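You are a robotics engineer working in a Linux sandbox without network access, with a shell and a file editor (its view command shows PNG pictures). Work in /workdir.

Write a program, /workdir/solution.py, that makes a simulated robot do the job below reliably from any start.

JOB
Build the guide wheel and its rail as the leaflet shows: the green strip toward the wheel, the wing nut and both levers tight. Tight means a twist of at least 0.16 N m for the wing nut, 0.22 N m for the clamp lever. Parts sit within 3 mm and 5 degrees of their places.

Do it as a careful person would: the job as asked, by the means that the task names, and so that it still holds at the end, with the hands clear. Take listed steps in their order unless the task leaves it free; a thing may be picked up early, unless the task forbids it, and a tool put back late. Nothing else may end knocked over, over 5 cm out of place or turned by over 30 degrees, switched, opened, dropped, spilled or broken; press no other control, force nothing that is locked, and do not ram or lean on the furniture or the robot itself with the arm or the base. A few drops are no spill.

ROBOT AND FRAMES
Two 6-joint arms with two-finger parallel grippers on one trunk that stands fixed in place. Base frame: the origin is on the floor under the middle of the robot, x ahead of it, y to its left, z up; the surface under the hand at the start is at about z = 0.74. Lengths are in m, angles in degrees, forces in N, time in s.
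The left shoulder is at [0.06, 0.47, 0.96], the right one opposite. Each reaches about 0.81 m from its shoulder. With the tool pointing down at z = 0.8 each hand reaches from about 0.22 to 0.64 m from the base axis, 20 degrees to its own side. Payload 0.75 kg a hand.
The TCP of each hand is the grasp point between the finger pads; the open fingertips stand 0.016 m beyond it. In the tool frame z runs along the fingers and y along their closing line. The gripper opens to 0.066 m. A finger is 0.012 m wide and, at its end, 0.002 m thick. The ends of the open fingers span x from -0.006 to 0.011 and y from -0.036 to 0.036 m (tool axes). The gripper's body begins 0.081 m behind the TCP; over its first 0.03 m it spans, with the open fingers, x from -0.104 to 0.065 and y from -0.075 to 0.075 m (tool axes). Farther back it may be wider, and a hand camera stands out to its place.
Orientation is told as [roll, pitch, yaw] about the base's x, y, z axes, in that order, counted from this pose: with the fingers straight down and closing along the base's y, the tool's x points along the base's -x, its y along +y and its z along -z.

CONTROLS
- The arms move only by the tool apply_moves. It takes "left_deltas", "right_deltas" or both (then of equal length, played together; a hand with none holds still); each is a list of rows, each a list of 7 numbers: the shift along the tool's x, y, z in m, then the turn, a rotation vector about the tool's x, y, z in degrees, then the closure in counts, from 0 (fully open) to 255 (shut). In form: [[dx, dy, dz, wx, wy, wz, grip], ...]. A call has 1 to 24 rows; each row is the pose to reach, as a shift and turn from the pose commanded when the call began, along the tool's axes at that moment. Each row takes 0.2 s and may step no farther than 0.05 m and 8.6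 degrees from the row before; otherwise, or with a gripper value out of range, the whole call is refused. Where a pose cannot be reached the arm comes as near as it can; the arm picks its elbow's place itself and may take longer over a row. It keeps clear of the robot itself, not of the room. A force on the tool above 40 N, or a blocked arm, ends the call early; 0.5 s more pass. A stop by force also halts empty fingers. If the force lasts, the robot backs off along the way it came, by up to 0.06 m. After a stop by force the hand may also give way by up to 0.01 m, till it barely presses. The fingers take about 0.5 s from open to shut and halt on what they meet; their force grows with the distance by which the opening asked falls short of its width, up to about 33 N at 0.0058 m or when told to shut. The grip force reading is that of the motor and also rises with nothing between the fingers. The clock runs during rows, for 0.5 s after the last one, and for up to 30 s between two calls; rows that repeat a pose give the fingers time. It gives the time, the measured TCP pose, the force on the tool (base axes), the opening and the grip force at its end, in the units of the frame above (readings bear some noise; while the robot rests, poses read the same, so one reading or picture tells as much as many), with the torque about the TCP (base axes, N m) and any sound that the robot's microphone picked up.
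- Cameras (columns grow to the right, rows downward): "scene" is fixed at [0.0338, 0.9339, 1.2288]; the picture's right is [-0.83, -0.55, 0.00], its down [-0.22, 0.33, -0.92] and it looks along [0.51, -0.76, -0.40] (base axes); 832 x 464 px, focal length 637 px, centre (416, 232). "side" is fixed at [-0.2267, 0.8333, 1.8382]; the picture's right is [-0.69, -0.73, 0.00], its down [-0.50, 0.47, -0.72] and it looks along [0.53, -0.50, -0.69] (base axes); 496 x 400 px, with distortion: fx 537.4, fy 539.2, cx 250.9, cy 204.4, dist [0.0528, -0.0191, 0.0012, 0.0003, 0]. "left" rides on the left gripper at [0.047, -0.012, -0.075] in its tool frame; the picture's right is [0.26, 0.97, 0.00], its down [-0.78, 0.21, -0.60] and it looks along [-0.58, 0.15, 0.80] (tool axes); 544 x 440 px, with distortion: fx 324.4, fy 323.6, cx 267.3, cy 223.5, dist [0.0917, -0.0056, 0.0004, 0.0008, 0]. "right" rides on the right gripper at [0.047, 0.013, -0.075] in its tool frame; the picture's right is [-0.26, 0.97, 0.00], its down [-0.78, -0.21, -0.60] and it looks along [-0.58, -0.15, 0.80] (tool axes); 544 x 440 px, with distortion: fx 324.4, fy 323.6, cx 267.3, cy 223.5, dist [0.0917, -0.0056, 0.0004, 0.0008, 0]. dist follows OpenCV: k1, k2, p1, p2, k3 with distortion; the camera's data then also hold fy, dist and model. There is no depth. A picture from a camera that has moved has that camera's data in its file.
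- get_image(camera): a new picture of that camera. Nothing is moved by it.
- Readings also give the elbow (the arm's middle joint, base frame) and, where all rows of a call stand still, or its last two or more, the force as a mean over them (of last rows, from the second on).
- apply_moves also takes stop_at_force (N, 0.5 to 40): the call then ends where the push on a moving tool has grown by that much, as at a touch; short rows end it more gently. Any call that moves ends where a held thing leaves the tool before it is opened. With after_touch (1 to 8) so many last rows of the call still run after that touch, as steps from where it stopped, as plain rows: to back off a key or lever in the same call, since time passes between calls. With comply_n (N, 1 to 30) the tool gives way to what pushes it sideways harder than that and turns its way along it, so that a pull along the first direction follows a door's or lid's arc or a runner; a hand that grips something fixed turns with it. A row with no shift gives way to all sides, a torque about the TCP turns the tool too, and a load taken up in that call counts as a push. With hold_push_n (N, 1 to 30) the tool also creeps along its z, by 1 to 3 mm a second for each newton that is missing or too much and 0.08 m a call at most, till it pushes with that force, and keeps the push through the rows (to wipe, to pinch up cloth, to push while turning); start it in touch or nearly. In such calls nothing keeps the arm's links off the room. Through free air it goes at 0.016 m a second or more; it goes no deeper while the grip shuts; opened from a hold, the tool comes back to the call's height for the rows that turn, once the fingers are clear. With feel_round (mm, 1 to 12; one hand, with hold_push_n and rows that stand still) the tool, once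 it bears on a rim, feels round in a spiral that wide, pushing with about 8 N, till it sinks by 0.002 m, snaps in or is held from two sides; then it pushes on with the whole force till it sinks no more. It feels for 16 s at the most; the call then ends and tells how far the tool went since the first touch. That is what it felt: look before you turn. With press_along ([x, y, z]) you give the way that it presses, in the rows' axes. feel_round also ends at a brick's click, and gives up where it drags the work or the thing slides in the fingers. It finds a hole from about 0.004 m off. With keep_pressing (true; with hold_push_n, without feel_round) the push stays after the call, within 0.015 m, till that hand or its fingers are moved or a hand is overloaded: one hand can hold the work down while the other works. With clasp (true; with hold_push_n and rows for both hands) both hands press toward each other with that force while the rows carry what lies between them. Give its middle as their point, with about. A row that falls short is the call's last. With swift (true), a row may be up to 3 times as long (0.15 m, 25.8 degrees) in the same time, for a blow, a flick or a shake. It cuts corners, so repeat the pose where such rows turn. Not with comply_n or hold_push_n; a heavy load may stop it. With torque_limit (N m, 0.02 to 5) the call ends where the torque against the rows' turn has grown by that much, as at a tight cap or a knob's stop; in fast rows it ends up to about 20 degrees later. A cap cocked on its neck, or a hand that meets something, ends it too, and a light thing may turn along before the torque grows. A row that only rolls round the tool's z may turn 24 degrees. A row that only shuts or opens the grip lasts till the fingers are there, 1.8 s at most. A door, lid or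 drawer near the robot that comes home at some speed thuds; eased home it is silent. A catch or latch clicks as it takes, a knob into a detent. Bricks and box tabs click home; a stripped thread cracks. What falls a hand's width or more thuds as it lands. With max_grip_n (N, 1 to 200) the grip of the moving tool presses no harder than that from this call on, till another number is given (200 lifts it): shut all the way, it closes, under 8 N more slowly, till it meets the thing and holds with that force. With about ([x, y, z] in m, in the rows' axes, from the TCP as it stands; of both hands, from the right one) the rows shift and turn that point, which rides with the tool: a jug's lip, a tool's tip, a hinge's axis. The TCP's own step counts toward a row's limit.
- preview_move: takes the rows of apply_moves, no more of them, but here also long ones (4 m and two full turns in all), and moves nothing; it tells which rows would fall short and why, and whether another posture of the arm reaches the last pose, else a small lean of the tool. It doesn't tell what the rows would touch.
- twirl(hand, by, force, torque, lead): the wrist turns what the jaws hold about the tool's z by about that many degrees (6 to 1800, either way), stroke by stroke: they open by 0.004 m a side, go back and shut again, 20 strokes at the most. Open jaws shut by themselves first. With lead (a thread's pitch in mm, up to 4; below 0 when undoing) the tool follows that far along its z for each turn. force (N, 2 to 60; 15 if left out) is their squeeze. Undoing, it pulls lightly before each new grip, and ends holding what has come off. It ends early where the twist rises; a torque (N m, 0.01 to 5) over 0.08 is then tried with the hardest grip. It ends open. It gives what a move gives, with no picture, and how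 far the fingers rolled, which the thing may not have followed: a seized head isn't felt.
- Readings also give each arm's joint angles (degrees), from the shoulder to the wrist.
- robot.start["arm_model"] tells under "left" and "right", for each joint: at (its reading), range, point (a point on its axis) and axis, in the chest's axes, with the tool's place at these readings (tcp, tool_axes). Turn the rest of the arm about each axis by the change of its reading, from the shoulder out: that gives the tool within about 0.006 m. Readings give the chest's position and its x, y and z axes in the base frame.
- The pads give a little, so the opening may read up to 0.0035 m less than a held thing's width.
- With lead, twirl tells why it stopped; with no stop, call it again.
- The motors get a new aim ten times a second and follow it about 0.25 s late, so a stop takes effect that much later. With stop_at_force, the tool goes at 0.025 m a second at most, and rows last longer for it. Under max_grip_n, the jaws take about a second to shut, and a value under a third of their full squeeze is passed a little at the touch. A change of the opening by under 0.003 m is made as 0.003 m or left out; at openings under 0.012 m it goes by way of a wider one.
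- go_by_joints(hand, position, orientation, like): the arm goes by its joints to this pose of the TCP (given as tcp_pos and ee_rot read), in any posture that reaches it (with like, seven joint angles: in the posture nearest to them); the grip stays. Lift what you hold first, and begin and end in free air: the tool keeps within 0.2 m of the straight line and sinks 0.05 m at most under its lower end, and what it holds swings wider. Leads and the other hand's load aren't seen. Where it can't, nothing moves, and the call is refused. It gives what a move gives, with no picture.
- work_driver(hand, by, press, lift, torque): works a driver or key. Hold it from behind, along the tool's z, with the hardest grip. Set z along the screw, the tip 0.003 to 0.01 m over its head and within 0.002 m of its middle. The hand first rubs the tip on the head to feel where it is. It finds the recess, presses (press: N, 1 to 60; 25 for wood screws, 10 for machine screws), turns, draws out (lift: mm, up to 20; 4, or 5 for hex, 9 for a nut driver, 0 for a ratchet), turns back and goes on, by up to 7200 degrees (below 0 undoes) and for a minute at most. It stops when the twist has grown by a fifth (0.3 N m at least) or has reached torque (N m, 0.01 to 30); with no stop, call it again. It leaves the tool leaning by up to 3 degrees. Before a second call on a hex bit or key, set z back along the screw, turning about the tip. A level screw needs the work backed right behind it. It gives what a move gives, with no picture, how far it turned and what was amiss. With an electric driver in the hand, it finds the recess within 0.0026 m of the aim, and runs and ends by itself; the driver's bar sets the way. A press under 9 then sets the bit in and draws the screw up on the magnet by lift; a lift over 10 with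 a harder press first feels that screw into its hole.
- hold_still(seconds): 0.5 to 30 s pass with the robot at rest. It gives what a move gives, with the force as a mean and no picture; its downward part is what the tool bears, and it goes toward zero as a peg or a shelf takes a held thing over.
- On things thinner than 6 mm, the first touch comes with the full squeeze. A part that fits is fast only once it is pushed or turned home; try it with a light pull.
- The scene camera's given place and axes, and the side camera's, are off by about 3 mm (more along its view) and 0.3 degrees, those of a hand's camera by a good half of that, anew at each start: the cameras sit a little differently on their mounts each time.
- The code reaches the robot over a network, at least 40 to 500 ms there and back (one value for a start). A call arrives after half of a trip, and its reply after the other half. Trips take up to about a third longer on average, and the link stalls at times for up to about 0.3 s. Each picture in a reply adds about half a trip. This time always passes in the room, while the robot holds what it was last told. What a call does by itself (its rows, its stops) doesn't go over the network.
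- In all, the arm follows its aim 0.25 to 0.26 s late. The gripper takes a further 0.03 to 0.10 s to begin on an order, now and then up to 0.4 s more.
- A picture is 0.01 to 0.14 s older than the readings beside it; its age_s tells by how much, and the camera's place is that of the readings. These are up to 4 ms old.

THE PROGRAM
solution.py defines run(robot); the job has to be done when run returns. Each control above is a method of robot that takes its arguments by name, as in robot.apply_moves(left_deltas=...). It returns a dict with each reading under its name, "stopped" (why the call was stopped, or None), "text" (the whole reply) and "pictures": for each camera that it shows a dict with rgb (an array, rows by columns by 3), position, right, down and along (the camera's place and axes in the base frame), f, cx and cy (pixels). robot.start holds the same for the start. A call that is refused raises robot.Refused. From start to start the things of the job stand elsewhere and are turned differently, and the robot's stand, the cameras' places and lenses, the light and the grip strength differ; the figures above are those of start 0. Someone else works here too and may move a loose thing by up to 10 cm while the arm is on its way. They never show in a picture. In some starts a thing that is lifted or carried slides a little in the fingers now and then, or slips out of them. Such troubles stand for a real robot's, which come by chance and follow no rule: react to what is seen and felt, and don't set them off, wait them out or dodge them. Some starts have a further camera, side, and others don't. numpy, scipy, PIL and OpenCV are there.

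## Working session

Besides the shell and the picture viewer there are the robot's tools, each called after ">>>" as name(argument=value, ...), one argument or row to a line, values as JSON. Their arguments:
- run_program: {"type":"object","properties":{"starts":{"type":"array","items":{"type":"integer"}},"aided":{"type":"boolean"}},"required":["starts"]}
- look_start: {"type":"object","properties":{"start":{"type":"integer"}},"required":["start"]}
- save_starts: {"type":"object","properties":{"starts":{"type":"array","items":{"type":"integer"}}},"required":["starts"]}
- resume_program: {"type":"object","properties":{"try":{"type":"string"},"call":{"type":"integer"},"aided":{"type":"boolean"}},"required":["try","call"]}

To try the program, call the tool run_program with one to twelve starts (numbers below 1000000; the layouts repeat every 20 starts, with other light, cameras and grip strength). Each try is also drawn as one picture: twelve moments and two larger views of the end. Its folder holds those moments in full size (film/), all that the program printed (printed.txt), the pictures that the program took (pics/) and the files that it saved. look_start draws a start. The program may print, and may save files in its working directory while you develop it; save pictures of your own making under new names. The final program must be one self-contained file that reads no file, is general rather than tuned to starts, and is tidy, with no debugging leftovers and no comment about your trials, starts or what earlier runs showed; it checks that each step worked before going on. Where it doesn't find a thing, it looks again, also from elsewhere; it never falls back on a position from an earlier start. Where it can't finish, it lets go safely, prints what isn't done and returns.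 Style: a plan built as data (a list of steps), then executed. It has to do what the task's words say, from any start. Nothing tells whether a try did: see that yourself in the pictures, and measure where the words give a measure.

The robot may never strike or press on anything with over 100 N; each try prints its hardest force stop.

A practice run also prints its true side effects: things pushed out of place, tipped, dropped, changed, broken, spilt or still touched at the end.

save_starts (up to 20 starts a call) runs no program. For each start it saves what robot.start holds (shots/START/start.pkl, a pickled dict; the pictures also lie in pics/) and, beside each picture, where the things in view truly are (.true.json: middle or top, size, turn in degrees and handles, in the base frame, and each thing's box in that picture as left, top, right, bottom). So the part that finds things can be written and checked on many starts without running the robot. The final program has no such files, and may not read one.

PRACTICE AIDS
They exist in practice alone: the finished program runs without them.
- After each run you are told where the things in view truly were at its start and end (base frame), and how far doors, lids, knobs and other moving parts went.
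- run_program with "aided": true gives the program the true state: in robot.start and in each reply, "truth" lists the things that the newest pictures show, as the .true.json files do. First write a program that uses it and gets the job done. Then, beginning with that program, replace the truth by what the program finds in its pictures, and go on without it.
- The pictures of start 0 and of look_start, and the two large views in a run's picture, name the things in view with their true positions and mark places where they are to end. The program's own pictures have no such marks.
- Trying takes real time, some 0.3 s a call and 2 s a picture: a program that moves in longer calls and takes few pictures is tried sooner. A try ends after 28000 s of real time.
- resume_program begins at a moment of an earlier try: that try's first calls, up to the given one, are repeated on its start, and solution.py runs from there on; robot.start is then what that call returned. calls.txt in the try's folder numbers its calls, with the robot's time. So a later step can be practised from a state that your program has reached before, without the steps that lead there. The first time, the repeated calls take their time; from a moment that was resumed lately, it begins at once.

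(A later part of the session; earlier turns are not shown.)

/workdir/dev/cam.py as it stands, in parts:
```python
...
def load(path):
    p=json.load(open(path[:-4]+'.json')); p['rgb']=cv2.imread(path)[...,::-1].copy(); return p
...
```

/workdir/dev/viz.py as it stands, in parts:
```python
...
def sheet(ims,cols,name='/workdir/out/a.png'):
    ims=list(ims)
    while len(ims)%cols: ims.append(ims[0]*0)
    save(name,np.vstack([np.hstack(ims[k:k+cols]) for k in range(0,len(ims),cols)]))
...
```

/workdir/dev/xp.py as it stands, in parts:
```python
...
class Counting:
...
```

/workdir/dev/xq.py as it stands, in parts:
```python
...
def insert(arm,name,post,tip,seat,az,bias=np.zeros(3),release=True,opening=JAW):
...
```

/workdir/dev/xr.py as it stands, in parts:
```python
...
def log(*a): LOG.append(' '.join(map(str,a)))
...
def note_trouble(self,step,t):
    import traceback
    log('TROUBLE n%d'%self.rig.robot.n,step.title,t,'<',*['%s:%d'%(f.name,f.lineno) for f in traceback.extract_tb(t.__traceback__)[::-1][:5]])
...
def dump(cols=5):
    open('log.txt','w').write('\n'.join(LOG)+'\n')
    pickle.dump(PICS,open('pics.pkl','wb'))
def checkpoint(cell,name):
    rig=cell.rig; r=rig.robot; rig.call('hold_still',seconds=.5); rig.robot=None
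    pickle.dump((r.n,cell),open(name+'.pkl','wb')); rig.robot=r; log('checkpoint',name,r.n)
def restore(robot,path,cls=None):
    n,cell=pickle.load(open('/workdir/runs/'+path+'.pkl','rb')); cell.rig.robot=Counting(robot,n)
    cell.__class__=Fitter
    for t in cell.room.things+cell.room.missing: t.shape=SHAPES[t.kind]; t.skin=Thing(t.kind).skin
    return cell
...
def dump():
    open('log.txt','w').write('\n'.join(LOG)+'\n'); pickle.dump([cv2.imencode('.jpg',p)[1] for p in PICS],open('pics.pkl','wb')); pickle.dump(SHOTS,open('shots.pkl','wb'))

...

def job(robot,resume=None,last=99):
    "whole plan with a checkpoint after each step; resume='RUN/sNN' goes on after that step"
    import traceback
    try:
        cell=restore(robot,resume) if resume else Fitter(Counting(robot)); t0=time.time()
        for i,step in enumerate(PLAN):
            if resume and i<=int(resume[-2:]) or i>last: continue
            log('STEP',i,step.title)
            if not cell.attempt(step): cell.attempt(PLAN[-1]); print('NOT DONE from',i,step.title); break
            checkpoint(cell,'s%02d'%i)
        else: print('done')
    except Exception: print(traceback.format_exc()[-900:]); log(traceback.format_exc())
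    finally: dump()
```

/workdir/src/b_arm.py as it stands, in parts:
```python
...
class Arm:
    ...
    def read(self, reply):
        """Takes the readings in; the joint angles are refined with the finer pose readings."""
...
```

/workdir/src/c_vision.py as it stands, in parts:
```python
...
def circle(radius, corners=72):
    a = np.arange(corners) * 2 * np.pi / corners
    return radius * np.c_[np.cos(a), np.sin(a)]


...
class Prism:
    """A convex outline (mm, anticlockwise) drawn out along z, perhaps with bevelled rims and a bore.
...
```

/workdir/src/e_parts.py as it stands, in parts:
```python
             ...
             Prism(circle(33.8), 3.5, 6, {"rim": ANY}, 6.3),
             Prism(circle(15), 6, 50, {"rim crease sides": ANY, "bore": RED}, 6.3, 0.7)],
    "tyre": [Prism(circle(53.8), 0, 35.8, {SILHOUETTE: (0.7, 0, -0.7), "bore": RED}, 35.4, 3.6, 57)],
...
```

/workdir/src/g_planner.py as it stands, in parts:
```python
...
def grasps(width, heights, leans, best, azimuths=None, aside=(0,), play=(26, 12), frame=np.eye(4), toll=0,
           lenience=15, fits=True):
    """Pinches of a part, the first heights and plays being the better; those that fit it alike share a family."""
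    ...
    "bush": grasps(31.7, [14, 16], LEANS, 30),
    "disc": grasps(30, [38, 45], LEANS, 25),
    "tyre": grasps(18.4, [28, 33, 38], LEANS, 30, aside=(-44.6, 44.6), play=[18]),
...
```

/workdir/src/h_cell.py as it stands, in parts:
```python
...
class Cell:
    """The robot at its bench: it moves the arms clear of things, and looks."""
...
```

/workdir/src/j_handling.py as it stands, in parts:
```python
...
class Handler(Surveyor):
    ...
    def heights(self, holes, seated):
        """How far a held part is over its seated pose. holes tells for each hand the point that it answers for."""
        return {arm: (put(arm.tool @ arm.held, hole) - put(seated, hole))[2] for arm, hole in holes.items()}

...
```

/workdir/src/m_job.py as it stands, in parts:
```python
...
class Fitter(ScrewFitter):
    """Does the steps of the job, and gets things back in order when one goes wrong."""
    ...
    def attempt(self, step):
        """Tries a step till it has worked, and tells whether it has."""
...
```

View /workdir/out/a.png

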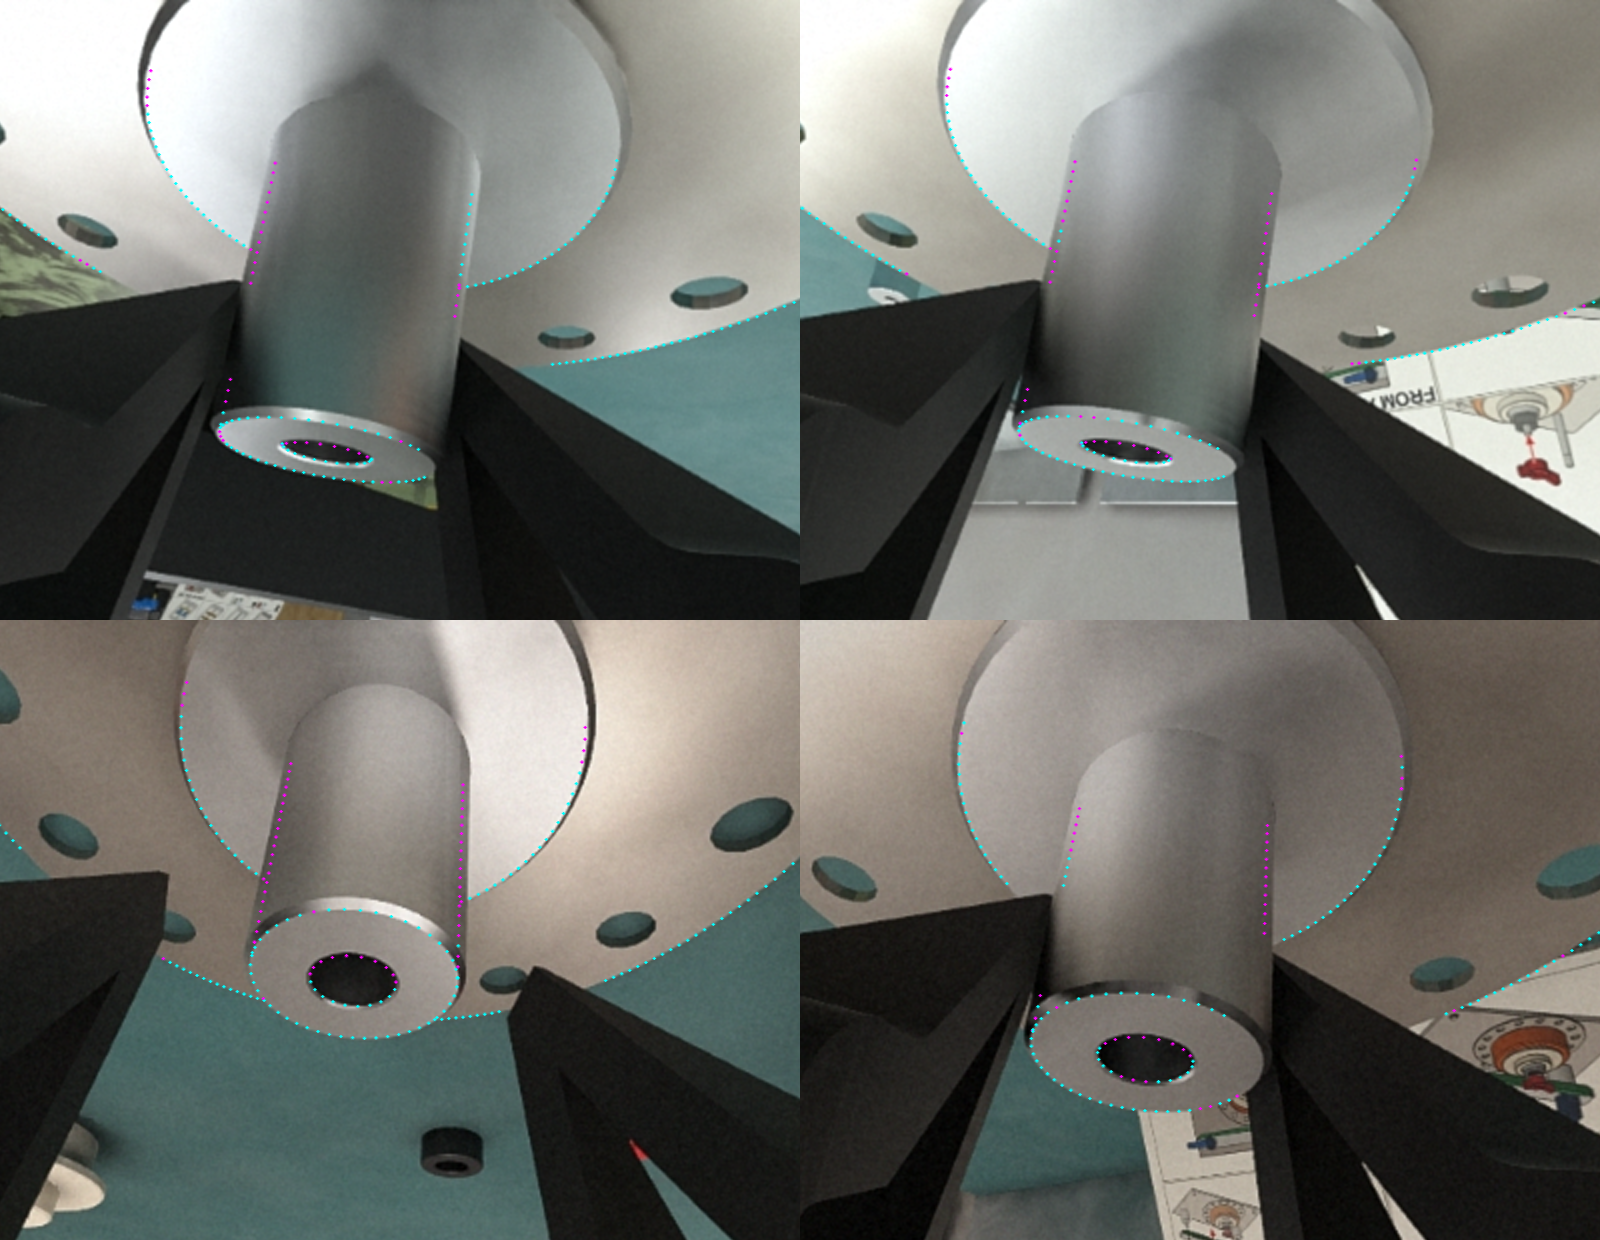

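```bash
cd /workdir; python3 - <<'E'
s=open('src/e_parts.py').read()
s=s.replace('''Prism(circle(15), 6, 50, {"rim crease sides": ANY, "bore": RED}, 6.3, 0.7)],''','''Prism(circle(16), 6, 50, {"rim crease sides": ANY, "bore": RED}, 6.3, 1, 0)],''')
open('src/e_parts.py','w').write(s)
s=open('src/g_planner.py').read()
s=s.replace('"disc": grasps(30, [38, 45]','"disc": grasps(32, [38, 45]')
open('src/g_planner.py','w').write(s)
s=open('dev/xr.py').read()
a=s.index('def job(')
s=s[:a]+'''class Enough(Exception): pass
def job(robot,resume=None,last=99,troubles=99,lenient=False):
    "whole plan with a checkpoint after each step; resume='RUN/sNN' goes on after that step"
    import traceback
    count=[0]
    def nt(self,step,t):
        note_trouble(self,step,t); count[0]+=1
        if count[0]>=troubles: raise Enough()
    Cell.note_trouble=nt
    if lenient:
        def soft(name,val):
            f=getattr(Fitter,name)
            def g(self,*a):
                try: return f(self,*a)
                except Trouble as t: log('LENIENT',t); return val(*a)
            setattr(Fitter,name,g)
        soft('check_post',lambda arm,thing,place,heights: heights[0]); soft('check_rail',lambda rail: None)
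    try:
        cell=restore(robot,resume) if resume else Fitter(Counting(robot)); t0=time.time()
        for i,step in enumerate(PLAN):
            if resume and i<=int(resume[-2:]) or i>last: continue
            log('STEP',i,step.title,'cpu %.0f'%time.process_time())
            if not cell.attempt(step): cell.attempt(PLAN[-1]); print('NOT DONE from',i,step.title); break
            checkpoint(cell,'s%02d'%i)
        else: print('done')
    except Enough: print('enough at step',i)
    except Exception: print(traceback.format_exc()[-900:]); log(traceback.format_exc())
    finally: dump()
'''
open('dev/xr.py','w').write(s)
E
cd dev; python3 ev.py disc post,hold,lying 040_start{4,9}; grep -h "checkpoint s02" ../runs/040_start{3,4,9,12}/log.txt
cat > ../solution.py <<'E'
import sys; sys.path.insert(0,'/workdir/dev')
from xr import *
def run(robot): job(robot,troubles=2,lenient=True)
E
```

```text
040_start4 44 lying disc 0.79/116 -> 0.76/193 [ 0.1  0.1 -0. ]
040_start4 45 lying disc 0.77/145 -> 0.68/265 [0.8 0.6 0.3]
040_start4 46 hold disc 0.75/123 -> 0.60/232 [1.4 1.  0.3]
040_start4 47 hold disc 0.54/124 -> 0.60/232 [-1.   1.4  0.2]
040_start4 48 post disc 0.11/106 -> 0.75/180 [ 0.1 -0.2  0.2] 0.24(-11) 0.20(12)
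040_start9 44 lying disc 0.87/134 -> 0.77/213 [-0.  -0.2 -0. ]
040_start9 45 lying disc 0.77/122 -> 0.74/239 [-0.3 -0.4  0.1]
040_start9 46 hold disc 0.69/96 -> 0.64/187 [-0.4 -0.6  0.1]
040_start9 47 hold disc 0.61/94 -> 0.60/187 [-0.5  0.5  0. ]
040_start9 48 post disc 0.12/120 -> 0.72/195 [-0.1  0.4  0.5] 0.16(-11) 0.13(12)
checkpoint s02 199
checkpoint s02 189
checkpoint s02 182
checkpoint s02 184
```

>>> run_program(
  starts=[4,9],
)

```text
start 4: the program ran to its end; ended at 1028 s after 745 calls; force stops 0; side effects: none; picture: runs/041_start4/film.png
truly, at the start (base frame, m): bronze bush middle [0.663, -0.509, 0.747], turned 120.0 degrees; wheel disc middle [0.365, 0.197, 0.765], turned 33.0 degrees; wheel tyre middle [0.558, 0.136, 0.758], turned -104.0 degrees; wheel hub middle [0.718, 0.281, 0.759], turned 83.0 degrees; ball bearing middle [0.315, -0.367, 0.748], turned 113.0 degrees; black spacer middle [0.256, 0.368, 0.746], turned 164.0 degrees; guide rail middle [0.473, -0.304, 0.748], turned 0.0 degrees; post sleeve middle [0.511, -0.523, 0.761], turned 166.0 degrees; post sleeve middle [0.363, -0.452, 0.761], turned 105.0 degrees; wing nut middle [0.316, 0.443, 0.752], turned -51.0 degrees; clamp lever middle [0.39, -0.563, 0.752], turned -15.0 degrees; clamp lever middle [0.478, -0.378, 0.752], turned -11.0 degrees; leaflet middle [0.773, -0.167, 0.873], turned -83.0 degrees
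truly, at the end (base frame, m): bronze bush middle [0.43, -0.11, 0.771], turned -179.0 degrees; wheel disc middle [0.43, -0.11, 0.803], turned 122.0 degrees; wheel tyre middle [0.431, -0.11, 0.799], turned -85.0 degrees; wheel hub middle [0.43, -0.11, 0.816], turned 44.0 degrees; ball bearing middle [0.43, -0.11, 0.836], turned -109.0 degrees; black spacer middle [0.43, -0.11, 0.85], turned -101.0 degrees; guide rail middle [0.473, -0.304, 0.748], turned 0.0 degrees; post sleeve middle [0.511, -0.523, 0.761], turned 166.0 degrees; post sleeve middle [0.363, -0.452, 0.761], turned 105.0 degrees; wing nut middle [0.43, -0.11, 0.87], turned -73.0 degrees; clamp lever middle [0.39, -0.563, 0.752], turned -15.0 degrees; clamp lever middle [0.478, -0.378, 0.752], turned -11.0 degrees; leaflet middle [0.773, -0.167, 0.873], turned -83.0 degrees
put the disc on the axle: the disc is not where it was
tighten the wing nut: the wing nut does not get tight on its seat
enough at step 9

start 9: the program ran to its end; ended at 504 s after 353 calls; force stops 0; side effects: gw hub is still touched; picture: runs/041_start9/film.png
truly, at the start (base frame, m): bronze bush middle [0.386, -0.363, 0.747], turned -75.0 degrees; wheel disc middle [0.334, 0.302, 0.765], turned 146.0 degrees; wheel tyre middle [0.632, 0.203, 0.758], turned 98.0 degrees; wheel hub middle [0.558, 0.407, 0.759], turned 177.0 degrees; ball bearing middle [0.57, -0.487, 0.748], turned 46.0 degrees; black spacer middle [0.375, 0.466, 0.746], turned -76.0 degrees; guide rail middle [0.452, -0.2, 0.748], turned -9.0 degrees; post sleeve middle [0.642, -0.155, 0.761], turned -46.0 degrees; post sleeve middle [0.35, -0.292, 0.761], turned -67.0 degrees; wing nut middle [0.306, 0.449, 0.752], turned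 0.0 degrees; clamp lever middle [0.312, -0.098, 0.752], turned 34.0 degrees; clamp lever middle [0.371, -0.473, 0.752], turned -44.0 degrees
truly, at the end (base frame, m): bronze bush middle [0.43, -0.01, 0.771], turned 56.0 degrees; wheel disc middle [0.43, -0.01, 0.803], turned 42.0 degrees; wheel tyre middle [0.425, -0.008, 0.801], turned 72.0 degrees; wheel hub middle [0.428, -0.009, 0.836], turned 148.0 degrees; ball bearing middle [0.57, -0.487, 0.748], turned 46.0 degrees; black spacer middle [0.375, 0.466, 0.746], turned -76.0 degrees; guide rail middle [0.452, -0.2, 0.748], turned -9.0 degrees; post sleeve middle [0.642, -0.155, 0.761], turned -46.0 degrees; post sleeve middle [0.35, -0.292, 0.761], turned -67.0 degrees; wing nut middle [0.306, 0.449, 0.752], turned 0.0 degrees; clamp lever middle [0.312, -0.098, 0.752], turned 34.0 degrees; clamp lever middle [0.371, -0.473, 0.752], turned -44.0 degrees; leaflet middle [0.815, -0.049, 0.873], turned -91.0 degrees
put the bush on the axle: a move was stopped by force
put the hub on the axle: a part does not go down its post
enough at step 5
```

```bash
cd /workdir; ls -l --time-style=full-iso runs/041_start{4,9}/s*.pkl | awk '{print substr($7,1,8),$9}' | paste - - - - ; grep STEP runs/041_start4/log.txt; dev/lg 041_start9 | sed -n '/STEP 2/,$p' | grep -v "^go" | cut -c1-170
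```

```text
15:20:30 runs/041_start4/s00.pkl	15:22:35 runs/041_start4/s01.pkl	15:23:26 runs/041_start4/s02.pkl	15:25:08 runs/041_start4/s03.pkl
15:26:30 runs/041_start4/s04.pkl	15:27:54 runs/041_start4/s05.pkl	15:29:05 runs/041_start4/s06.pkl	15:30:29 runs/041_start4/s07.pkl
15:32:00 runs/041_start4/s08.pkl	15:39:50 runs/041_start4/shots.pkl	15:20:19 runs/041_start9/s00.pkl	15:22:24 runs/041_start9/s01.pkl
15:24:23 runs/041_start9/s02.pkl	15:25:42 runs/041_start9/s03.pkl	15:27:02 runs/041_start9/s04.pkl	15:30:02 runs/041_start9/shots.pkl
STEP 0 calibrate the arms on the base plate cpu 2
STEP 1 find the parts cpu 7
STEP 2 put the bush on the axle cpu 41
STEP 3 put the disc on the axle cpu 46
STEP 4 put the tyre on the axle cpu 57
STEP 5 put the hub on the axle cpu 65
STEP 6 put the bearing on the axle cpu 72
STEP 7 put the spacer on the axle cpu 78
STEP 8 start the wing nut on the axle cpu 83
STEP 9 tighten the wing nut cpu 91
STEP 2 put the bush on the axle cpu 40
PLAN bush axle 0.6 ('right', (14, 30, 0, None), 32, False)
 see 0 s38 lying bush 0.67/87 [0. 0. 0.] [0.3 1.1 0.2] sd [0.11 0.41 0.45] at [392.1 -361.1 739.6] yaw 0
jaws r n149 t189 tcp [391.6 -332. 824.9] err [-0.1 -0.2 -1.1] [-0.1 0.1 0.1] F [7.5, 5.2, -3.8] w 0.0581 
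come_to r n150 t191 tcp [391.1 -360.3 774.5] err [-1. 0.4 0.3] [0.3 0.1 0.3] F [2.2, 1.0, 3.7] w 0.0581 
 see 1 s39 lying bush 0.70/122 [0.1 -0. -0.4] [-0.2 -0.2 -0.3] sd [0.07 0.22 0.18] at [391.8 -361.3 739.2] yaw -0
come_to r n153 t193 tcp [391. -360.6 765.6] err [-0.8 0.3 -1.3] [-0. 0.3 0.4] F [-8.0, -4.1, 3.9] w 0.0581 
settle r n154 t194 tcp [391.5 -361.1 760.] err [-0.3 -0.2 0.] [0.1 0.3 0.2] F [-7.4, -4.2, 3.6] w 0.0581 
jaws r n155 t196 tcp [392.4 -360.8 760.] err [0.6 0.1 0.1] [0.1 0.2 0.2] F [-6.5, -3.0, 3.6] w 0.0304 
lift r n156 t198 tcp [391.9 -362.3 788.2] err [-0.5 -1.5 -2.] [-0.5 0.5 0.2] F [-0.5, -1.1, -0.2] w 0.0 STOP stopped in row 4 (right hand): the held thing left the tool; 
TROUBLE n157 put the bush on the axle a move was stopped by force < play:230 play:149 slide:152 lift:79 take:90
jaws r n159 t201 tcp [391.9 -362.3 788.2] err [0. 0. 0.] [-0. -0.1 -0.1] F [-0.6, -1.1, 0.1] w 0.0447 part [391.7 -362.9 27.4]
jaws r n162 t205 tcp [391.3 -332.7 851.4] err [-1. -0.6 -2.6] [-0.4 0.1 -0.1] F [1.6, 0.3, -0.2] w 0.0656 
 find bush 0.88*0.72 [392. -362. 739.] yaw 0
PLAN bush axle 0.6 ('right', (14, 30, 0, None), 32, False)
 glance s43 1 0.04
 see 2 s44 lying bush 0.66/87 [0. 0. -0.2] [0.5 1.1 0.2] sd [0.11 0.42 0.46] at [392.2 -360.5 739.6] yaw -0
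jaws r n180 t224 tcp [392.1 -331.1 825.6] err [0.4 0.2 -0.4] [0. -0.1 -0.1] F [1.0, 1.6, 3.3] w 0.0576 
come_to r n181 t226 tcp [393.3 -359.3 774.] err [1.1 0.8 -0.3] [0.2 0. 0.4] F [2.6, 2.8, 3.8] w 0.0576 
 see 3 s45 lying bush 0.67/123 [0.1 -0. 0.3] [-0.1 -0. -0.2] sd [0.08 0.23 0.18] at [392.1 -360.5 739.4] yaw 0
come_to r n184 t228 tcp [392.2 -359.7 768.2] err [0.1 0.4 1.1] [0.2 0.1 0.2] F [2.8, 2.6, 4.5] w 0.0576 
settle r n185 t230 tcp [392.2 -360.3 760.1] err [0.1 -0.1 -0.] [0.2 -0.1 0.1] F [-4.9, -2.0, 4.3] w 0.0576 
jaws r n186 t231 tcp [392.7 -360.6 759.4] err [0.6 -0.5 -0.7] [0.2 -0.3 0.] F [-4.4, -2.0, 5.4] w 0.0308 
lift r n187 t232 tcp [390.6 -361.5 786.7] err [-2.1 -0.9 -2.8] [-0.2 0.3 0.3] F [9.5, 5.0, -7.2] w 0.0308 part [390.6 -361.5 26.7]
 see 4 s46 hold bush 0.72/98 [0.1 0. 0.] [0. -0.1 -0.1] sd [0.09 0.26 0.17] at [390.3 -361.8 766.6] yaw 0
 see 5 s47 hold bush 0.70/98 [-0.2 0.4 -0.] [0. 0. -0.4] sd [0.24 0.15 0.18] at [435. -6.4 892.7] yaw 130
enter r n195 t244 tcp [433.2 -9.3 900.3] err [-0.6 -0.6 -1.6] [-0.3 -0. 0.2] F [1.8, 2.4, 4.2] w 0.0308 part [433.4 -9.3 139.7]
enter r n196 t245 tcp [433.6 -8.4 896.1] err [-0.1 0.3 0.2] [-0.2 -0.1 0.2] F [1.9, 1.6, 4.5] w 0.0308 part [433.9 -8.3 135.6]
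enter r n197 t246 tcp [433.2 -9. 890.3] err [-0.6 -0.2 -0.6] [-0.2 -0. 0.3] F [2.3, 3.1, 4.6] w 0.0308 part [433.4 -8.9 129.8]
sink r n198 t247 tcp [434.1 -8.6 879.2] err [0.3 0.2 -0.7] [-0.2 0.3 -0.] F [-0.2, -0.7, 3.3] w 0.0308 part [434.2 -8.5 118.7]
sink r n199 t248 tcp [434.2 -7.9 871.5] err [0.5 0.9 4.3] [0. 0.1 0.1] F [-0.6, -0.1, 8.6] w 0.0306 part [434.4 -7.7 110.9]
sink r n200 t250 tcp [435.3 -7.8 869.7] err [1.6 1. 10.2] [0.3 -0.1 0.] F [-4.7, -4.0, 14.2] w 0.0304 part [435.6 -7.5 109.2]
FEEL right [-0.8 -1. -6.7] it sank and bears again, or is held from two sides; the com then [-0.8 -0.96 -6.57]
sink r n203 t254 tcp [434.6 -8.3 862.3] err [0.8 0.4 11.1] [0.3 -0.7 -0.1] F [-5.5, -7.0, 18.5] w 0.0304 part [435. -8. 101.8]
FEEL right [-0.5 -0.5 -1.6] it sank and bears again, or is held from two sides; the com then [-0.49 -0.41 -1.57]
sink r n206 t265 tcp [434.4 -8.5 860.] err [0.6 0.2 11.3] [0.5 -0.5 0.1] F [-15.4, -18.8, 12.4] w 0.0304 part [434.8 -8.1 99.5]
FEEL right [-0.4 -0.6 -6.2] it sank and bears again, or is held from two sides; the com then [-0.42 -0.4 -6.19]
sink r n209 t279 tcp [434.3 -8.4 847.5] err [0.5 0.3 5.7] [-0. -0.3 0.1] F [-13.0, -17.3, 7.1] w 0.0304 part [434.6 -8.3 87.]
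sink r n210 t280 tcp [434.1 -8.7 838.1] err [0.3 0.1 2.6] [0.3 -0.3 -0.] F [2.7, 2.2, 6.3] w 0.0304 part [434.4 -8.4 77.6]
sink r n211 t281 tcp [434.1 -8.8 828.7] err [0.3 -0.1 2.6] [0.2 -0.2 -0.1] F [0.5, 0.2, 5.8] w 0.0304 part [434.3 -8.6 68.2]
sink r n212 t282 tcp [434.2 -8.9 819.4] err [0.4 -0.1 2.7] [0.1 -0.2 0.] F [0.8, 0.6, 7.4] w 0.0304 part [434.4 -8.7 58.9]
sink r n213 t284 tcp [434.3 -8.9 809.3] err [0.5 -0.2 1.9] [0.1 -0.2 0.1] F [0.5, 0.5, 7.1] w 0.0304 part [434.6 -8.7 48.8]
sink r n214 t285 tcp [434.3 -8.9 799.3] err [0.5 -0.2 2.1] [0.2 -0.1 0.1] F [0.4, 0.1, 7.6] w 0.0304 part [434.5 -8.6 38.8]
sink r n215 t286 tcp [434. -8.9 788.9] err [0.3 -0.1 1.5] [0.2 -0.1 0.1] F [-0.5, -1.5, 6.5] w 0.0304 part [434.2 -8.6 28.4]
sink r n216 t287 tcp [434. -8.7 783.5] err [0.2 0. 4.5] [0.2 -0.1 0.1] F [-3.4, -5.1, 10.6] w 0.0304 part [434.2 -8.5 22.9]
jaws r n218 t290 tcp [433.9 -8.8 783.5] err [-0.1 -0.1 0.] [0. 0.1 -0.1] F [3.0, 4.3, -1.1] w 0.0442 part [434.1 -8.5 23.]
jaws r n221 t293 tcp [411.3 -29. 847.9] err [0.5 -0.5 -1.3] [0.1 -0.1 -0.2] F [2.1, 2.9, 0.5] w 0.066 
 see 6 s48 post bush 0.70/73 [0. 0.1 -0.8] [0.2 -0.8 -0.7] sd [0.37 0.25 0.5] at [434.1 -9.3 762.7] yaw 129
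checkpoint s02 224
STEP 3 put the disc on the axle cpu 48
PLAN disc axle 0.4 ('left', (38, 25, 0, None), 32, False)
 glance s49 1 0.08
 see 7 s50 lying disc 0.79/214 [-0.2 0.1 0.1] [-0.2 -0.7 -0.3] sd [0.08 0.18 0.17] at [337.4 302.6 738.9] yaw -2
jaws l n233 t307 tcp [324.8 282.2 851.1] err [0.2 0.5 -1.1] [0.2 0. 0.] F [2.6, -3.6, 1.8] w 0.0581 
come_to l n234 t309 tcp [336.3 302.7 797.8] err [-1.4 -0.1 0.2] [0. 0.2 -0.] F [1.7, -2.2, 4.6] w 0.0581 
 see 8 s51 lying disc 0.75/241 [-0.1 0. -2.9] [-0.3 0.2 -0.1] sd [0.06 0.12 0.08] at [337.1 302.7 738.8] yaw -4
come_to l n237 t311 tcp [338. 302.2 789.8] err [0.6 -0.9 -0.7] [0.1 0.2 -0.1] F [1.4, -1.8, 4.5] w 0.0581 
settle l n238 t312 tcp [337.5 303.2 784.3] err [0. 0.2 0.8] [-0.1 -0.1 -0.2] F [0.4, -0.4, 4.2] w 0.0581 
jaws l n239 t314 tcp [337.3 303.5 783.1] err [-0.2 0.5 -0.4] [0.1 0.1 -0.3] F [-0.6, -0.4, 4.3] w 0.0317 
lift l n240 t315 tcp [338. 304.3 812.6] err [0.7 0.8 -1.6] [0.4 0. -0.4] F [1.8, -0.4, -14.6] w 0.0317 part [337.5 304.1 28.3]
 see 9 s52 hold disc 0.64/187 [-0.1 -0. -0.2] [-0.2 -0. -0.1] sd [0.09 0.16 0.07] at [336.6 303.5 768.4] yaw -5
 see 10 s53 hold disc 0.60/186 [0. -0. -0.2] [-0.1 0.2 -0.1] sd [0.14 0.12 0.07] at [435. -10.1 897.1] yaw -110
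enter l n249 t330 tcp [436.6 -10.3 934.2] err [2.3 -1.1 8.3] [-0.9 -0.7 -0.1] F [0.8, -1.2, 0.6] w 0.0317 part [436.8 -10.3 149.7]
enter l n250 t331 tcp [433.7 -8.8 922.4] err [-0.6 0.4 2.6] [-0.6 -0.6 -0.1] F [2.2, -2.9, -0.7] w 0.0317 part [433.9 -8.6 138.]
enter l n251 t332 tcp [433.7 -9. 918.3] err [-0.6 0.2 3.5] [-0.8 -0.8 -0.1] F [1.1, -1.6, 1.2] w 0.0317 part [433.9 -8.9 133.8]
sink l n252 t334 tcp [434.1 -9.9 903.9] err [-0.2 -0.6 0.] [-0.8 -0.7 -0.2] F [1.9, -1.3, 0.6] w 0.0317 part [434.3 -9.8 119.4]
sink l n253 t335 tcp [434.1 -10. 896.] err [-0.2 -0.7 4.1] [-0.9 -0.9 -0.3] F [0.0, -0.3, 4.1] w 0.0317 part [434.5 -10. 111.5]
sink l n254 t336 tcp [434.9 -9.2 885.9] err [0.6 0.1 1.9] [-1. -0.9 -0.2] F [1.5, -1.7, 0.0] w 0.0317 part [435.3 -9.2 101.4]
sink l n255 t337 tcp [434.9 -9.2 876.9] err [0.6 0. 3.] [-1. -1. -0.3] F [2.6, -2.5, 2.0] w 0.0317 part [435.3 -9.3 92.4]
sink l n256 t339 tcp [434.8 -9. 867.] err [0.5 0.2 2.2] [-0.8 -0.8 -0.3] F [0.4, -0.2, 2.1] w 0.0317 part [435.1 -9. 82.6]
sink l n257 t340 tcp [434.7 -8.9 855.4] err [0.4 0.4 0.3] [-0.6 -0.5 -0.1] F [0.0, -0.3, 1.2] w 0.0317 part [434.7 -8.6 70.9]
sink l n258 t341 tcp [434.4 -8.6 843.1] err [0.1 0.6 -0.3] [-0.6 -0.4 -0.1] F [-0.9, 1.9, 1.3] w 0.0317 part [434.4 -8.3 58.6]
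sink l n259 t342 tcp [434.4 -9. 831.9] err [0.1 0.3 0.8] [-0.6 -0.5 -0.2] F [0.4, 0.8, 1.5] w 0.0317 part [434.4 -8.8 47.4]
sink l n260 t343 tcp [434.7 -9. 821.6] err [0.4 0.2 1.7] [-0.7 -0.5 -0.1] F [2.1, -1.3, 5.3] w 0.0317 part [434.8 -8.9 37.2]
jaws l n262 t346 tcp [434.8 -9. 821.7] err [0.1 0. 0.1] [-0.1 0.1 0.1] F [0.4, -0.3, 0.4] w 0.0447 part [434.8 -8.9 37.2]
jaws l n265 t350 tcp [418.6 11.5 889.2] err [0.8 0.4 -0.4] [0. 0.1 0.] F [1.1, 0.0, 0.1] w 0.0658 
 see 11 s54 post disc 0.74/197 [0.1 0.3 -1.] [-0. 0.6 -0.] sd [0.17 0.13 0.19] at [433.9 -7.9 777.4] yaw -111
checkpoint s03 268
STEP 4 put the tyre on the axle cpu 56
PLAN tyre axle 1.8 ('left', (38, 35, -44.6, None), 18, False)
 glance s55 1 0.08
 see 12 s56 lying tyre 0.78/175 [-0. 0.3 1.1] [-0.1 1. -0.2] sd [0.18 0.08 0.13] at [635.2 206.6 738.9] yaw 1
jaws l n282 t369 tcp [587.1 175.9 846.4] err [0.3 -0. -0.4] [0.2 -0.1 -0.2] F [12.9, -8.2, -4.6] w 0.0367 
come_to l n283 t370 tcp [618.9 164.9 797.3] err [-1.1 0.1 -0.3] [0. -0. 0.] F [-13.5, 7.5, 3.2] w 0.0367 
 see 13 s57 lying tyre 0.76/126 [0.1 0.1 -0.4] [-0.5 -0.1 -0.1] sd [0.24 0.07 0.11] at [634.7 206.5 738.8] yaw 0
come_to l n286 t373 tcp [617.6 165.2 788.4] err [-1.6 0.4 -2.1] [0.3 0.4 -0.1] F [-7.5, 3.3, 3.9] w 0.0367 
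settle l n287 t374 tcp [620.9 164.6 784.8] err [1.7 -0.2 1.3] [0.1 0.1 -0.4] F [-12.8, 7.4, 4.3] w 0.0367 
jaws l n288 t375 tcp [621.4 164.5 785.] err [2.1 -0.3 1.5] [-0.3 0. 0.2] F [-6.5, 3.6, 4.1] w 0.0178 
lift l n289 t377 tcp [622.1 164.3 815.5] err [0.8 -0.2 -0.6] [-0.1 0.3 0.2] F [1.6, -1.2, -10.9] w 0.0178 part [635.2 206.7 29.2]
 see 14 s58 hold tyre 0.68/86 [0. 0.3 -0.2] [3.5 -1.1 -0.] sd [0.29 0.1 0.13] at [639.3 205.8 770.3] yaw 1
 see 15 s59 hold tyre 0.18/102 [7.5 5.9 -0.1] [-2.4 2.5 -6.6] sd [0.98 0.86 0.46] at [432.7 -7.9 883.8] yaw -30 #7 of [3 8 3 10 5 13 12 19 10 9]
enter l n297 t388 tcp [395.9 -31.8 935.3] err [0.9 -0.9 1.7] [-0.5 0.2 0.3] F [9.8, -14.7, -5.7] w 0.0165 part [434.6 -9.6 142.8]
enter l n298 t389 tcp [395. -31.6 929.7] err [0. -0.6 2.2] [-0.4 0.2 0.1] F [0.7, -1.6, 3.2] w 0.0165 part [433.8 -9.5 137.3]
enter l n299 t390 tcp [394.3 -31. 924.1] err [-0.7 -0.1 1.5] [-0.5 0.1 -0.] F [0.6, -1.0, 2.8] w 0.0165 part [433.2 -9.1 131.6]
sink l n300 t392 tcp [393.6 -31.1 911.5] err [-1.3 -0.1 -0.1] [-0.5 0.2 -0.2] F [1.4, -1.3, 3.0] w 0.0165 part [432.6 -9.3 119.]
sink l n301 t393 tcp [393.2 -31.7 900.4] err [-1.8 -0.7 1.2] [-0.5 0.2 -0.4] F [1.1, -1.4, 3.6] w 0.0165 part [432.2 -10. 107.9]
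sink l n302 t394 tcp [393.5 -32.1 888.3] err [-1.4 -1.2 0.2] [-0.5 0.2 -0.4] F [1.6, -2.4, 2.4] w 0.0165 part [432.5 -10.5 95.8]
sink l n303 t395 tcp [394.7 -30.1 876.6] err [-0.2 0.9 0.7] [-0.5 -0.2 0.1] F [0.4, -2.1, 3.1] w 0.0165 part [433.9 -8.1 84.4]
sink l n304 t396 tcp [394.5 -30.1 864.2] err [-0.5 0.8 -0.3] [-0.6 -0.2 0.1] F [1.0, -1.4, 2.1] w 0.0165 part [433.6 -8.3 71.9]
sink l n305 t398 tcp [394.3 -30.5 850.4] err [-0.7 0.4 -1.7] [-0.4 -0. 0.] F [-0.2, -0.4, 3.1] w 0.0165 part [433.3 -8.5 58.1]
sink l n306 t399 tcp [393.9 -32.9 841.1] err [-1.1 -1.9 2.9] [-0.5 -0.7 -0.9] F [-1.8, 3.0, 4.6] w 0.0163 part [433.9 -11.6 49.3]
sink l n307 t400 tcp [392.4 -34.7 833.2] err [-2.5 -3.7 3.7] [-0.6 -1. -1.5] F [-1.5, 1.4, 5.9] w 0.0165 part [432.9 -13.8 41.5]
jaws l n309 t402 tcp [392.7 -34.9 833.4] err [0.3 -0.2 0.2] [-0.1 -0.1 0.1] F [0.1, 0.3, -1.2] w 0.0275 part [433.2 -14. 41.7]
jaws l n312 t406 tcp [365.7 -1.1 888.6] err [0.5 -0. -0.2] [-0.4 -0.1 0.] F [-0.6, 1.1, -0.9] w 0.066 
 see 16 s60 post tyre 0.36/146 [-0.1 -0.3 -0.2] [-1.1 -0.7 0.1] sd [0.45 0.23 0.23] at [432.9 -9.3 780.8] yaw -32
checkpoint s04 315
STEP 5 put the hub on the axle cpu 63
PLAN hub axle 0.1 ('left', (38, 20, 0, None), 52, False)
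 glance s61 1 0.00
 see 17 s62 lying hub 0.77/162 [-0. -0.1 0.6] [-0.2 0.7 -0.5] sd [0.19 0.09 0.21] at [561. 410. 738.2] yaw 1
jaws l n323 t419 tcp [541.3 412.9 852.9] err [-0.4 0.3 -0.8] [-0.2 0.1 -0.1] F [12.1, -2.0, -3.1] w 0.066 
come_to l n324 t421 tcp [561.9 410.6 796.6] err [0.1 0.7 -0.3] [-0.1 0.3 -0.1] F [-10.7, 2.4, 2.8] w 0.066 
 see 18 s63 lying hub 0.59/234 [-0.1 -0.1 0.1] [0. -0.1 0.3] sd [0.09 0.05 0.08] at [561.1 409.9 738.5] yaw 1
come_to l n327 t423 tcp [562.1 409.6 789.8] err [0.5 -0.2 -0.3] [-0.1 -0.3 0.3] F [2.4, 0.4, 3.9] w 0.066 
settle l n328 t424 tcp [559.9 409.7 782.6] err [-1.7 -0.1 -0.5] [-0. 0.4 -0.] F [0.0, 0.1, 4.2] w 0.066 
jaws l n329 t426 tcp [560.8 409.7 782.7] err [-0.9 -0.1 -0.5] [0. 0. 0.2] F [0.2, 0.4, 5.7] w 0.0508 
lift l n330 t427 tcp [559.8 409.6 813.2] err [-1. -0.1 -0.5] [0.2 0.4 -0.3] F [0.2, 0.4, -9.4] w 0.0508 part [559.7 409.7 29.]
 see 19 s64 hold hub 0.61/196 [0.1 -0.3 -0.1] [0.4 0.2 -0.] sd [0.1 0.06 0.07] at [560.5 409.9 769.5] yaw 0
 see 20 s65 hold hub 0.55/197 [-0.1 -0. -0.] [0.1 -0.1 -0.4] sd [0.11 0.07 0.08] at [435.4 -9.6 890.9] yaw -40
enter l n337 t439 tcp [434. -8.5 925.8] err [0.4 -0.1 -0.2] [-0.1 -0.3 -0.2] F [2.4, -3.7, 4.1] w 0.0506 part [434.6 -8.7 141.2]
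enter l n338 t440 tcp [434.2 -8.8 921.7] err [0.5 -0.4 1.6] [-0.3 -0.4 -0.1] F [1.5, -2.6, 3.1] w 0.0506 part [434.8 -9.2 137.]
enter l n339 t441 tcp [433.8 -8.3 916.1] err [0.2 0.1 1.] [-0.3 -0.4 -0.1] F [1.0, -1.1, 3.8] w 0.0506 part [434.4 -8.6 131.4]
sink l n340 t442 tcp [433.4 -7.9 903.8] err [-0.3 0.6 -0.3] [-0.2 -0.3 -0.1] F [1.9, -3.1, 2.9] w 0.0506 part [433.9 -8.1 119.1]
sink l n341 t444 tcp [433.2 -8.4 892.] err [-0.4 0. 0.3] [-0.3 -0.4 -0.1] F [0.3, -2.6, 3.3] w 0.0506 part [433.8 -8.7 107.4]
sink l n342 t445 tcp [433.1 -8.7 880.5] err [-0.5 -0.2 0.4] [-0.3 -0.4 -0.2] F [1.7, -2.1, 3.2] w 0.0506 part [433.7 -9. 95.8]
sink l n343 t446 tcp [433.5 -7.9 870.2] err [-0.1 0.5 1.7] [-0.4 -0.4 -0.1] F [2.4, -2.2, 3.7] w 0.0506 part [434.1 -8.3 85.5]
sink l n344 t448 tcp [434.6 -8.4 864.4] err [0.9 0.1 6.2] [-0.6 -0.5 -0.3] F [-1.2, 1.4, 8.8] w 0.0506 part [435.3 -9. 79.7]
sink l n345 t449 tcp [434.6 -9.1 863.5] err [0.9 -0.6 11.2] [-0.8 -0.8 -0.4] F [-0.6, 2.1, 15.5] w 0.0504 part [435.5 -9.8 78.9]
FEEL left [-3.3 2.5 -3.1] then [-3.59 2.38 -2.84]
sink l n348 t468 tcp [432.4 -8. 860.5] err [-1.2 0.5 11.8] [-0. -0.3 0.1] F [-19.3, 25.3, 13.6] w 0.0499 part [433. -8.1 75.8]
FEEL left [-0.3 0.4 0.2] then [-0.45 0.51 0.55]
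sink l n351 t487 tcp [432.5 -8.2 860.7] err [-1.2 0.2 11.7] [0.2 -0.3 -0.8] F [-18.7, 25.3, 12.3] w 0.0499 part [433. -8.2 76.1]
FEEL left [-1. 1.3 -0.6] then [-1.06 1.27 -0.45]
TROUBLE n353 put the hub on the axle a part does not go down its post < lower:201 thread:218 attempt:47
```

```bash
cd /workdir/dev; dev_lg=./lg; ./lg 041_start4 | grep "PLAN\|see\|TROUBLE\|LENI\|FEEL\|glance" | cut -c1-150 | head -50; python3 - <<'E'
from ev import *
ims=[]
for run,idx in (('041_start9',(13,14,15,16)),('041_start4',(12,13,14,15))):
    P=pickle.load(open('/workdir/runs/%s/pics.pkl'%run,'rb')); ims+=[cv2.resize(cv2.imdecode(P[i],1),None,fx=.85,fy=.85) for i in idx]
sheet(ims,4)
E
```

```text
PLAN bush axle 0.4 ('right', (14, 30, 0, None), 32, False)
 see 0 s38 lying bush 0.84/87 [0. -0. -0.6] [0.2 0.4 1.2] sd [0.38 0.13 0.43] at [657.8 -505.6 741.5] yaw -0
 see 1 s39 lying bush 0.71/127 [0. 0.1 0.1] [-0.2 -0.3 0.5] sd [0.2 0.08 0.17] at [657.6 -505.8 742.] yaw -0
 see 2 s40 hold bush 0.82/97 [-0.2 0.4 0.] [0.1 -0.1 0.] sd [0.23 0.09 0.16] at [656.5 -506.6 767.8] yaw -0
 see 3 s41 hold bush 0.62/97 [0.1 0.2 0.] [-0. -0. 0.] sd [0.12 0.24 0.17] at [422.1 -108.7 888.4] yaw 60
 see 4 s42 post bush 0.67/73 [-0.1 0. -4.2] [-0.1 1. -0.5] sd [0.15 0.41 0.48] at [423.9 -108.9 763.7] yaw 55
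PLAN disc axle 1.9 ('left', (38, 40, 0, None), 32, False)
 glance s43 1 0.00
 see 5 s44 lying disc 0.02/197 [0. 0.1 0.4] [-2.1 -2.2 0.7] sd [1.31 1.16 0.88] at [355.8 195.3 741.4] yaw 0
TROUBLE n199 put the disc on the axle the disc is not where it was < check_lying:24 come_to:55 take:87 fetch:156 thread:214
PLAN disc axle 1.9 ('left', (38, 40, 0, None), 32, False)
 glance s48 1 0.00
 see 6 s49 lying disc 0.72/196 [0.3 -0.1 0.] [0. -0.4 -0.5] sd [0.21 0.18 0.16] at [409.5 227. 740.3] yaw 1
 see 7 s50 lying disc 0.67/268 [0.1 -0.2 -0.] [0.1 -0.2 0.3] sd [0.15 0.13 0.08] at [409.6 226.8 740.6] yaw 1
 see 8 s51 hold disc 0.60/228 [0.1 -0. -0.2] [0.4 0. -0.1] sd [0.19 0.15 0.07] at [410.2 224.6 769.1] yaw 1
 see 9 s52 hold disc 0.60/228 [0. -0. -0.1] [-0.1 0.1 -0.] sd [0.14 0.18 0.06] at [425.6 -112.9 895.9] yaw 90
FEEL left [0.4 0.5 -73.9] it sank and bears again, or is held from two sides; the comm then [0.38 0.57 -73.62]
 see 10 s53 post disc 0.76/185 [0.2 0.1 -2.7] [-0. 0.2 -0.3] sd [0.18 0.22 0.16] at [423.9 -109.7 777.9] yaw 87
PLAN tyre axle 1.9 ('left', (38, 35, 44.6, None), 18, False)
 glance s54 1 0.08
 see 11 s55 lying tyre 0.79/136 [0.1 0.1 0.4] [0.4 -0.2 -0.1] sd [0.12 0.24 0.17] at [551.5 135.6 741.] yaw 1
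 see 12 s56 lying tyre 0.71/109 [0.3 0.1 0.5] [-0.3 0.5 0.4] sd [0.19 0.25 0.15] at [551.3 136.1 741.4] yaw 1
 see 13 s57 hold tyre 0.67/78 [-0. 0. 0.] [0.9 -1.7 0.6] sd [0.25 0.24 0.17] at [556.5 132.8 773.8] yaw 1
 see 14 s58 hold tyre 0.56/78 [0. -0.1 -0.] [0.2 -0.2 -0.1] sd [0.32 0.16 0.17] at [424.9 -110.4 896.] yaw 20
 see 15 s59 post tyre 0.74/128 [0. 0.1 -1.1] [1.1 0. -0.5] sd [0.18 0.2 0.17] at [425. -109.9 781.] yaw 18
PLAN hub axle 0.5 ('left', (38, 35, 0, None), 52, False)
 glance s60 1 0.08
 see 16 s61 lying hub 0.74/165 [-0.2 -0.2 -1.6] [0.5 -0.9 0.6] sd [0.23 0.1 0.18] at [711.8 280.4 741.] yaw -2
 see 17 s62 lying hub 0.75/216 [-0. -0.1 0.2] [0. 0.4 0.3] sd [0.11 0.05 0.06] at [711.8 280.9 741.3] yaw -2
 see 18 s63 hold hub 0.69/197 [-0. 0. -0.1] [0.2 -0. -0.1] sd [0.1 0.05 0.05] at [712.2 279.8 769.4] yaw -2
 see 19 s64 hold hub 0.58/196 [-0.1 0. -0.] [0.1 -0.2 -0.1] sd [0.08 0.12 0.06] at [423.7 -108.4 889.4] yaw -40
 see 20 s65 post hub 0.65/153 [-0.2 -0.2 -2.9] [0.1 -0.3 0.2] sd [0.16 0.2 0.19] at [424. -110.2 797.4] yaw -43
PLAN bearing axle 0.7 ('right', (20, 25, 0, None), 31, False)
 glance s66 1 0.00
 see 21 s67 lying bearing 0.51/110 [-0.1 -0. 0.6] [1.1 -0.2 -0.1] sd [0.12 0.5 0.61] at [309.1 -367.5 740.1] yaw 1
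 see 22 s68 lying bearing 0.52/161 [-0.1 -0.1 0.1] [-0.1 0.8 1.1] sd [0.09 0.3 0.26] at [309.1 -366.7 741.2] yaw 1
 see 23 s69 hold bearing 0.54/145 [-0.8 -0.4 -0.] [-0. 0. 0.4] sd [0.14 0.55 0.36] at [310.1 -366.3 769.] yaw 1
 see 24 s70 hold bearing 0.62/145 [-0.6 0.5 0.] [-0.5 -0.6 0.3] sd [0.38 0.37 0.33] at [423. -109.5 889.1] yaw 140
 see 25 s71 post bearing 0.43/92 [-0. 0. 4.8] [-0.3 0.4 0.1] sd [0.42 0.4 0.79] at [423.6 -109.5 828.3] yaw 145
PLAN spacer axle 1.3 ('left', (13.5, 30, 0, None), 24, False)
 glance s72 1 0.04
 see 26 s73 lying spacer 0.79/70 [0. -0. 0.2] [-0.2 0.1 0.1] sd [0.49 0.26 0.6] at [248.7 367.6 740.5] yaw 0
 see 27 s74 lying spacer 0.73/103 [0. 0. 0.2] [0.2 -0.1 0.3] sd [0.24 0.16 0.24] at [248.9 367.5 740.7] yaw 1
 see 28 s75 hold spacer 0.81/73 [0.2 -0.2 -0.] [0.4 0. 0.9] sd [0.36 0.23 0.24] at [251.4 365.2 770.2] yaw 1
 see 29 s76 hold spacer 0.70/74 [-0.1 0.1 -0.] [-0.1 0.2 -0.1] sd [0.31 0.36 0.27] at [424.2 -111.8 892.1] yaw 100
FEEL left [-1.1 1.5 -6.5] it sank and bears again, or is held from two sides; the comm then [-1.18 1.66 -6.35]
 see 30 s77 post spacer 0.42/63 [0. 0. 1.] [-0.3 0. -0.2] sd [0.41 0.55 0.7] at [423.7 -109.9 844.] yaw 101
PLAN nut axle 1.9 ('left', (13.5, 35, 0, -10), 24, False)
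 glance s78 1 0.04
 see 31 s79 lying nut 0.68/108 [0.1 -0.1 -1.] [-0.5 0.1 0.7] sd [0.33 0.46 0.49] at [309.2 443.4 740.8] yaw 128
```

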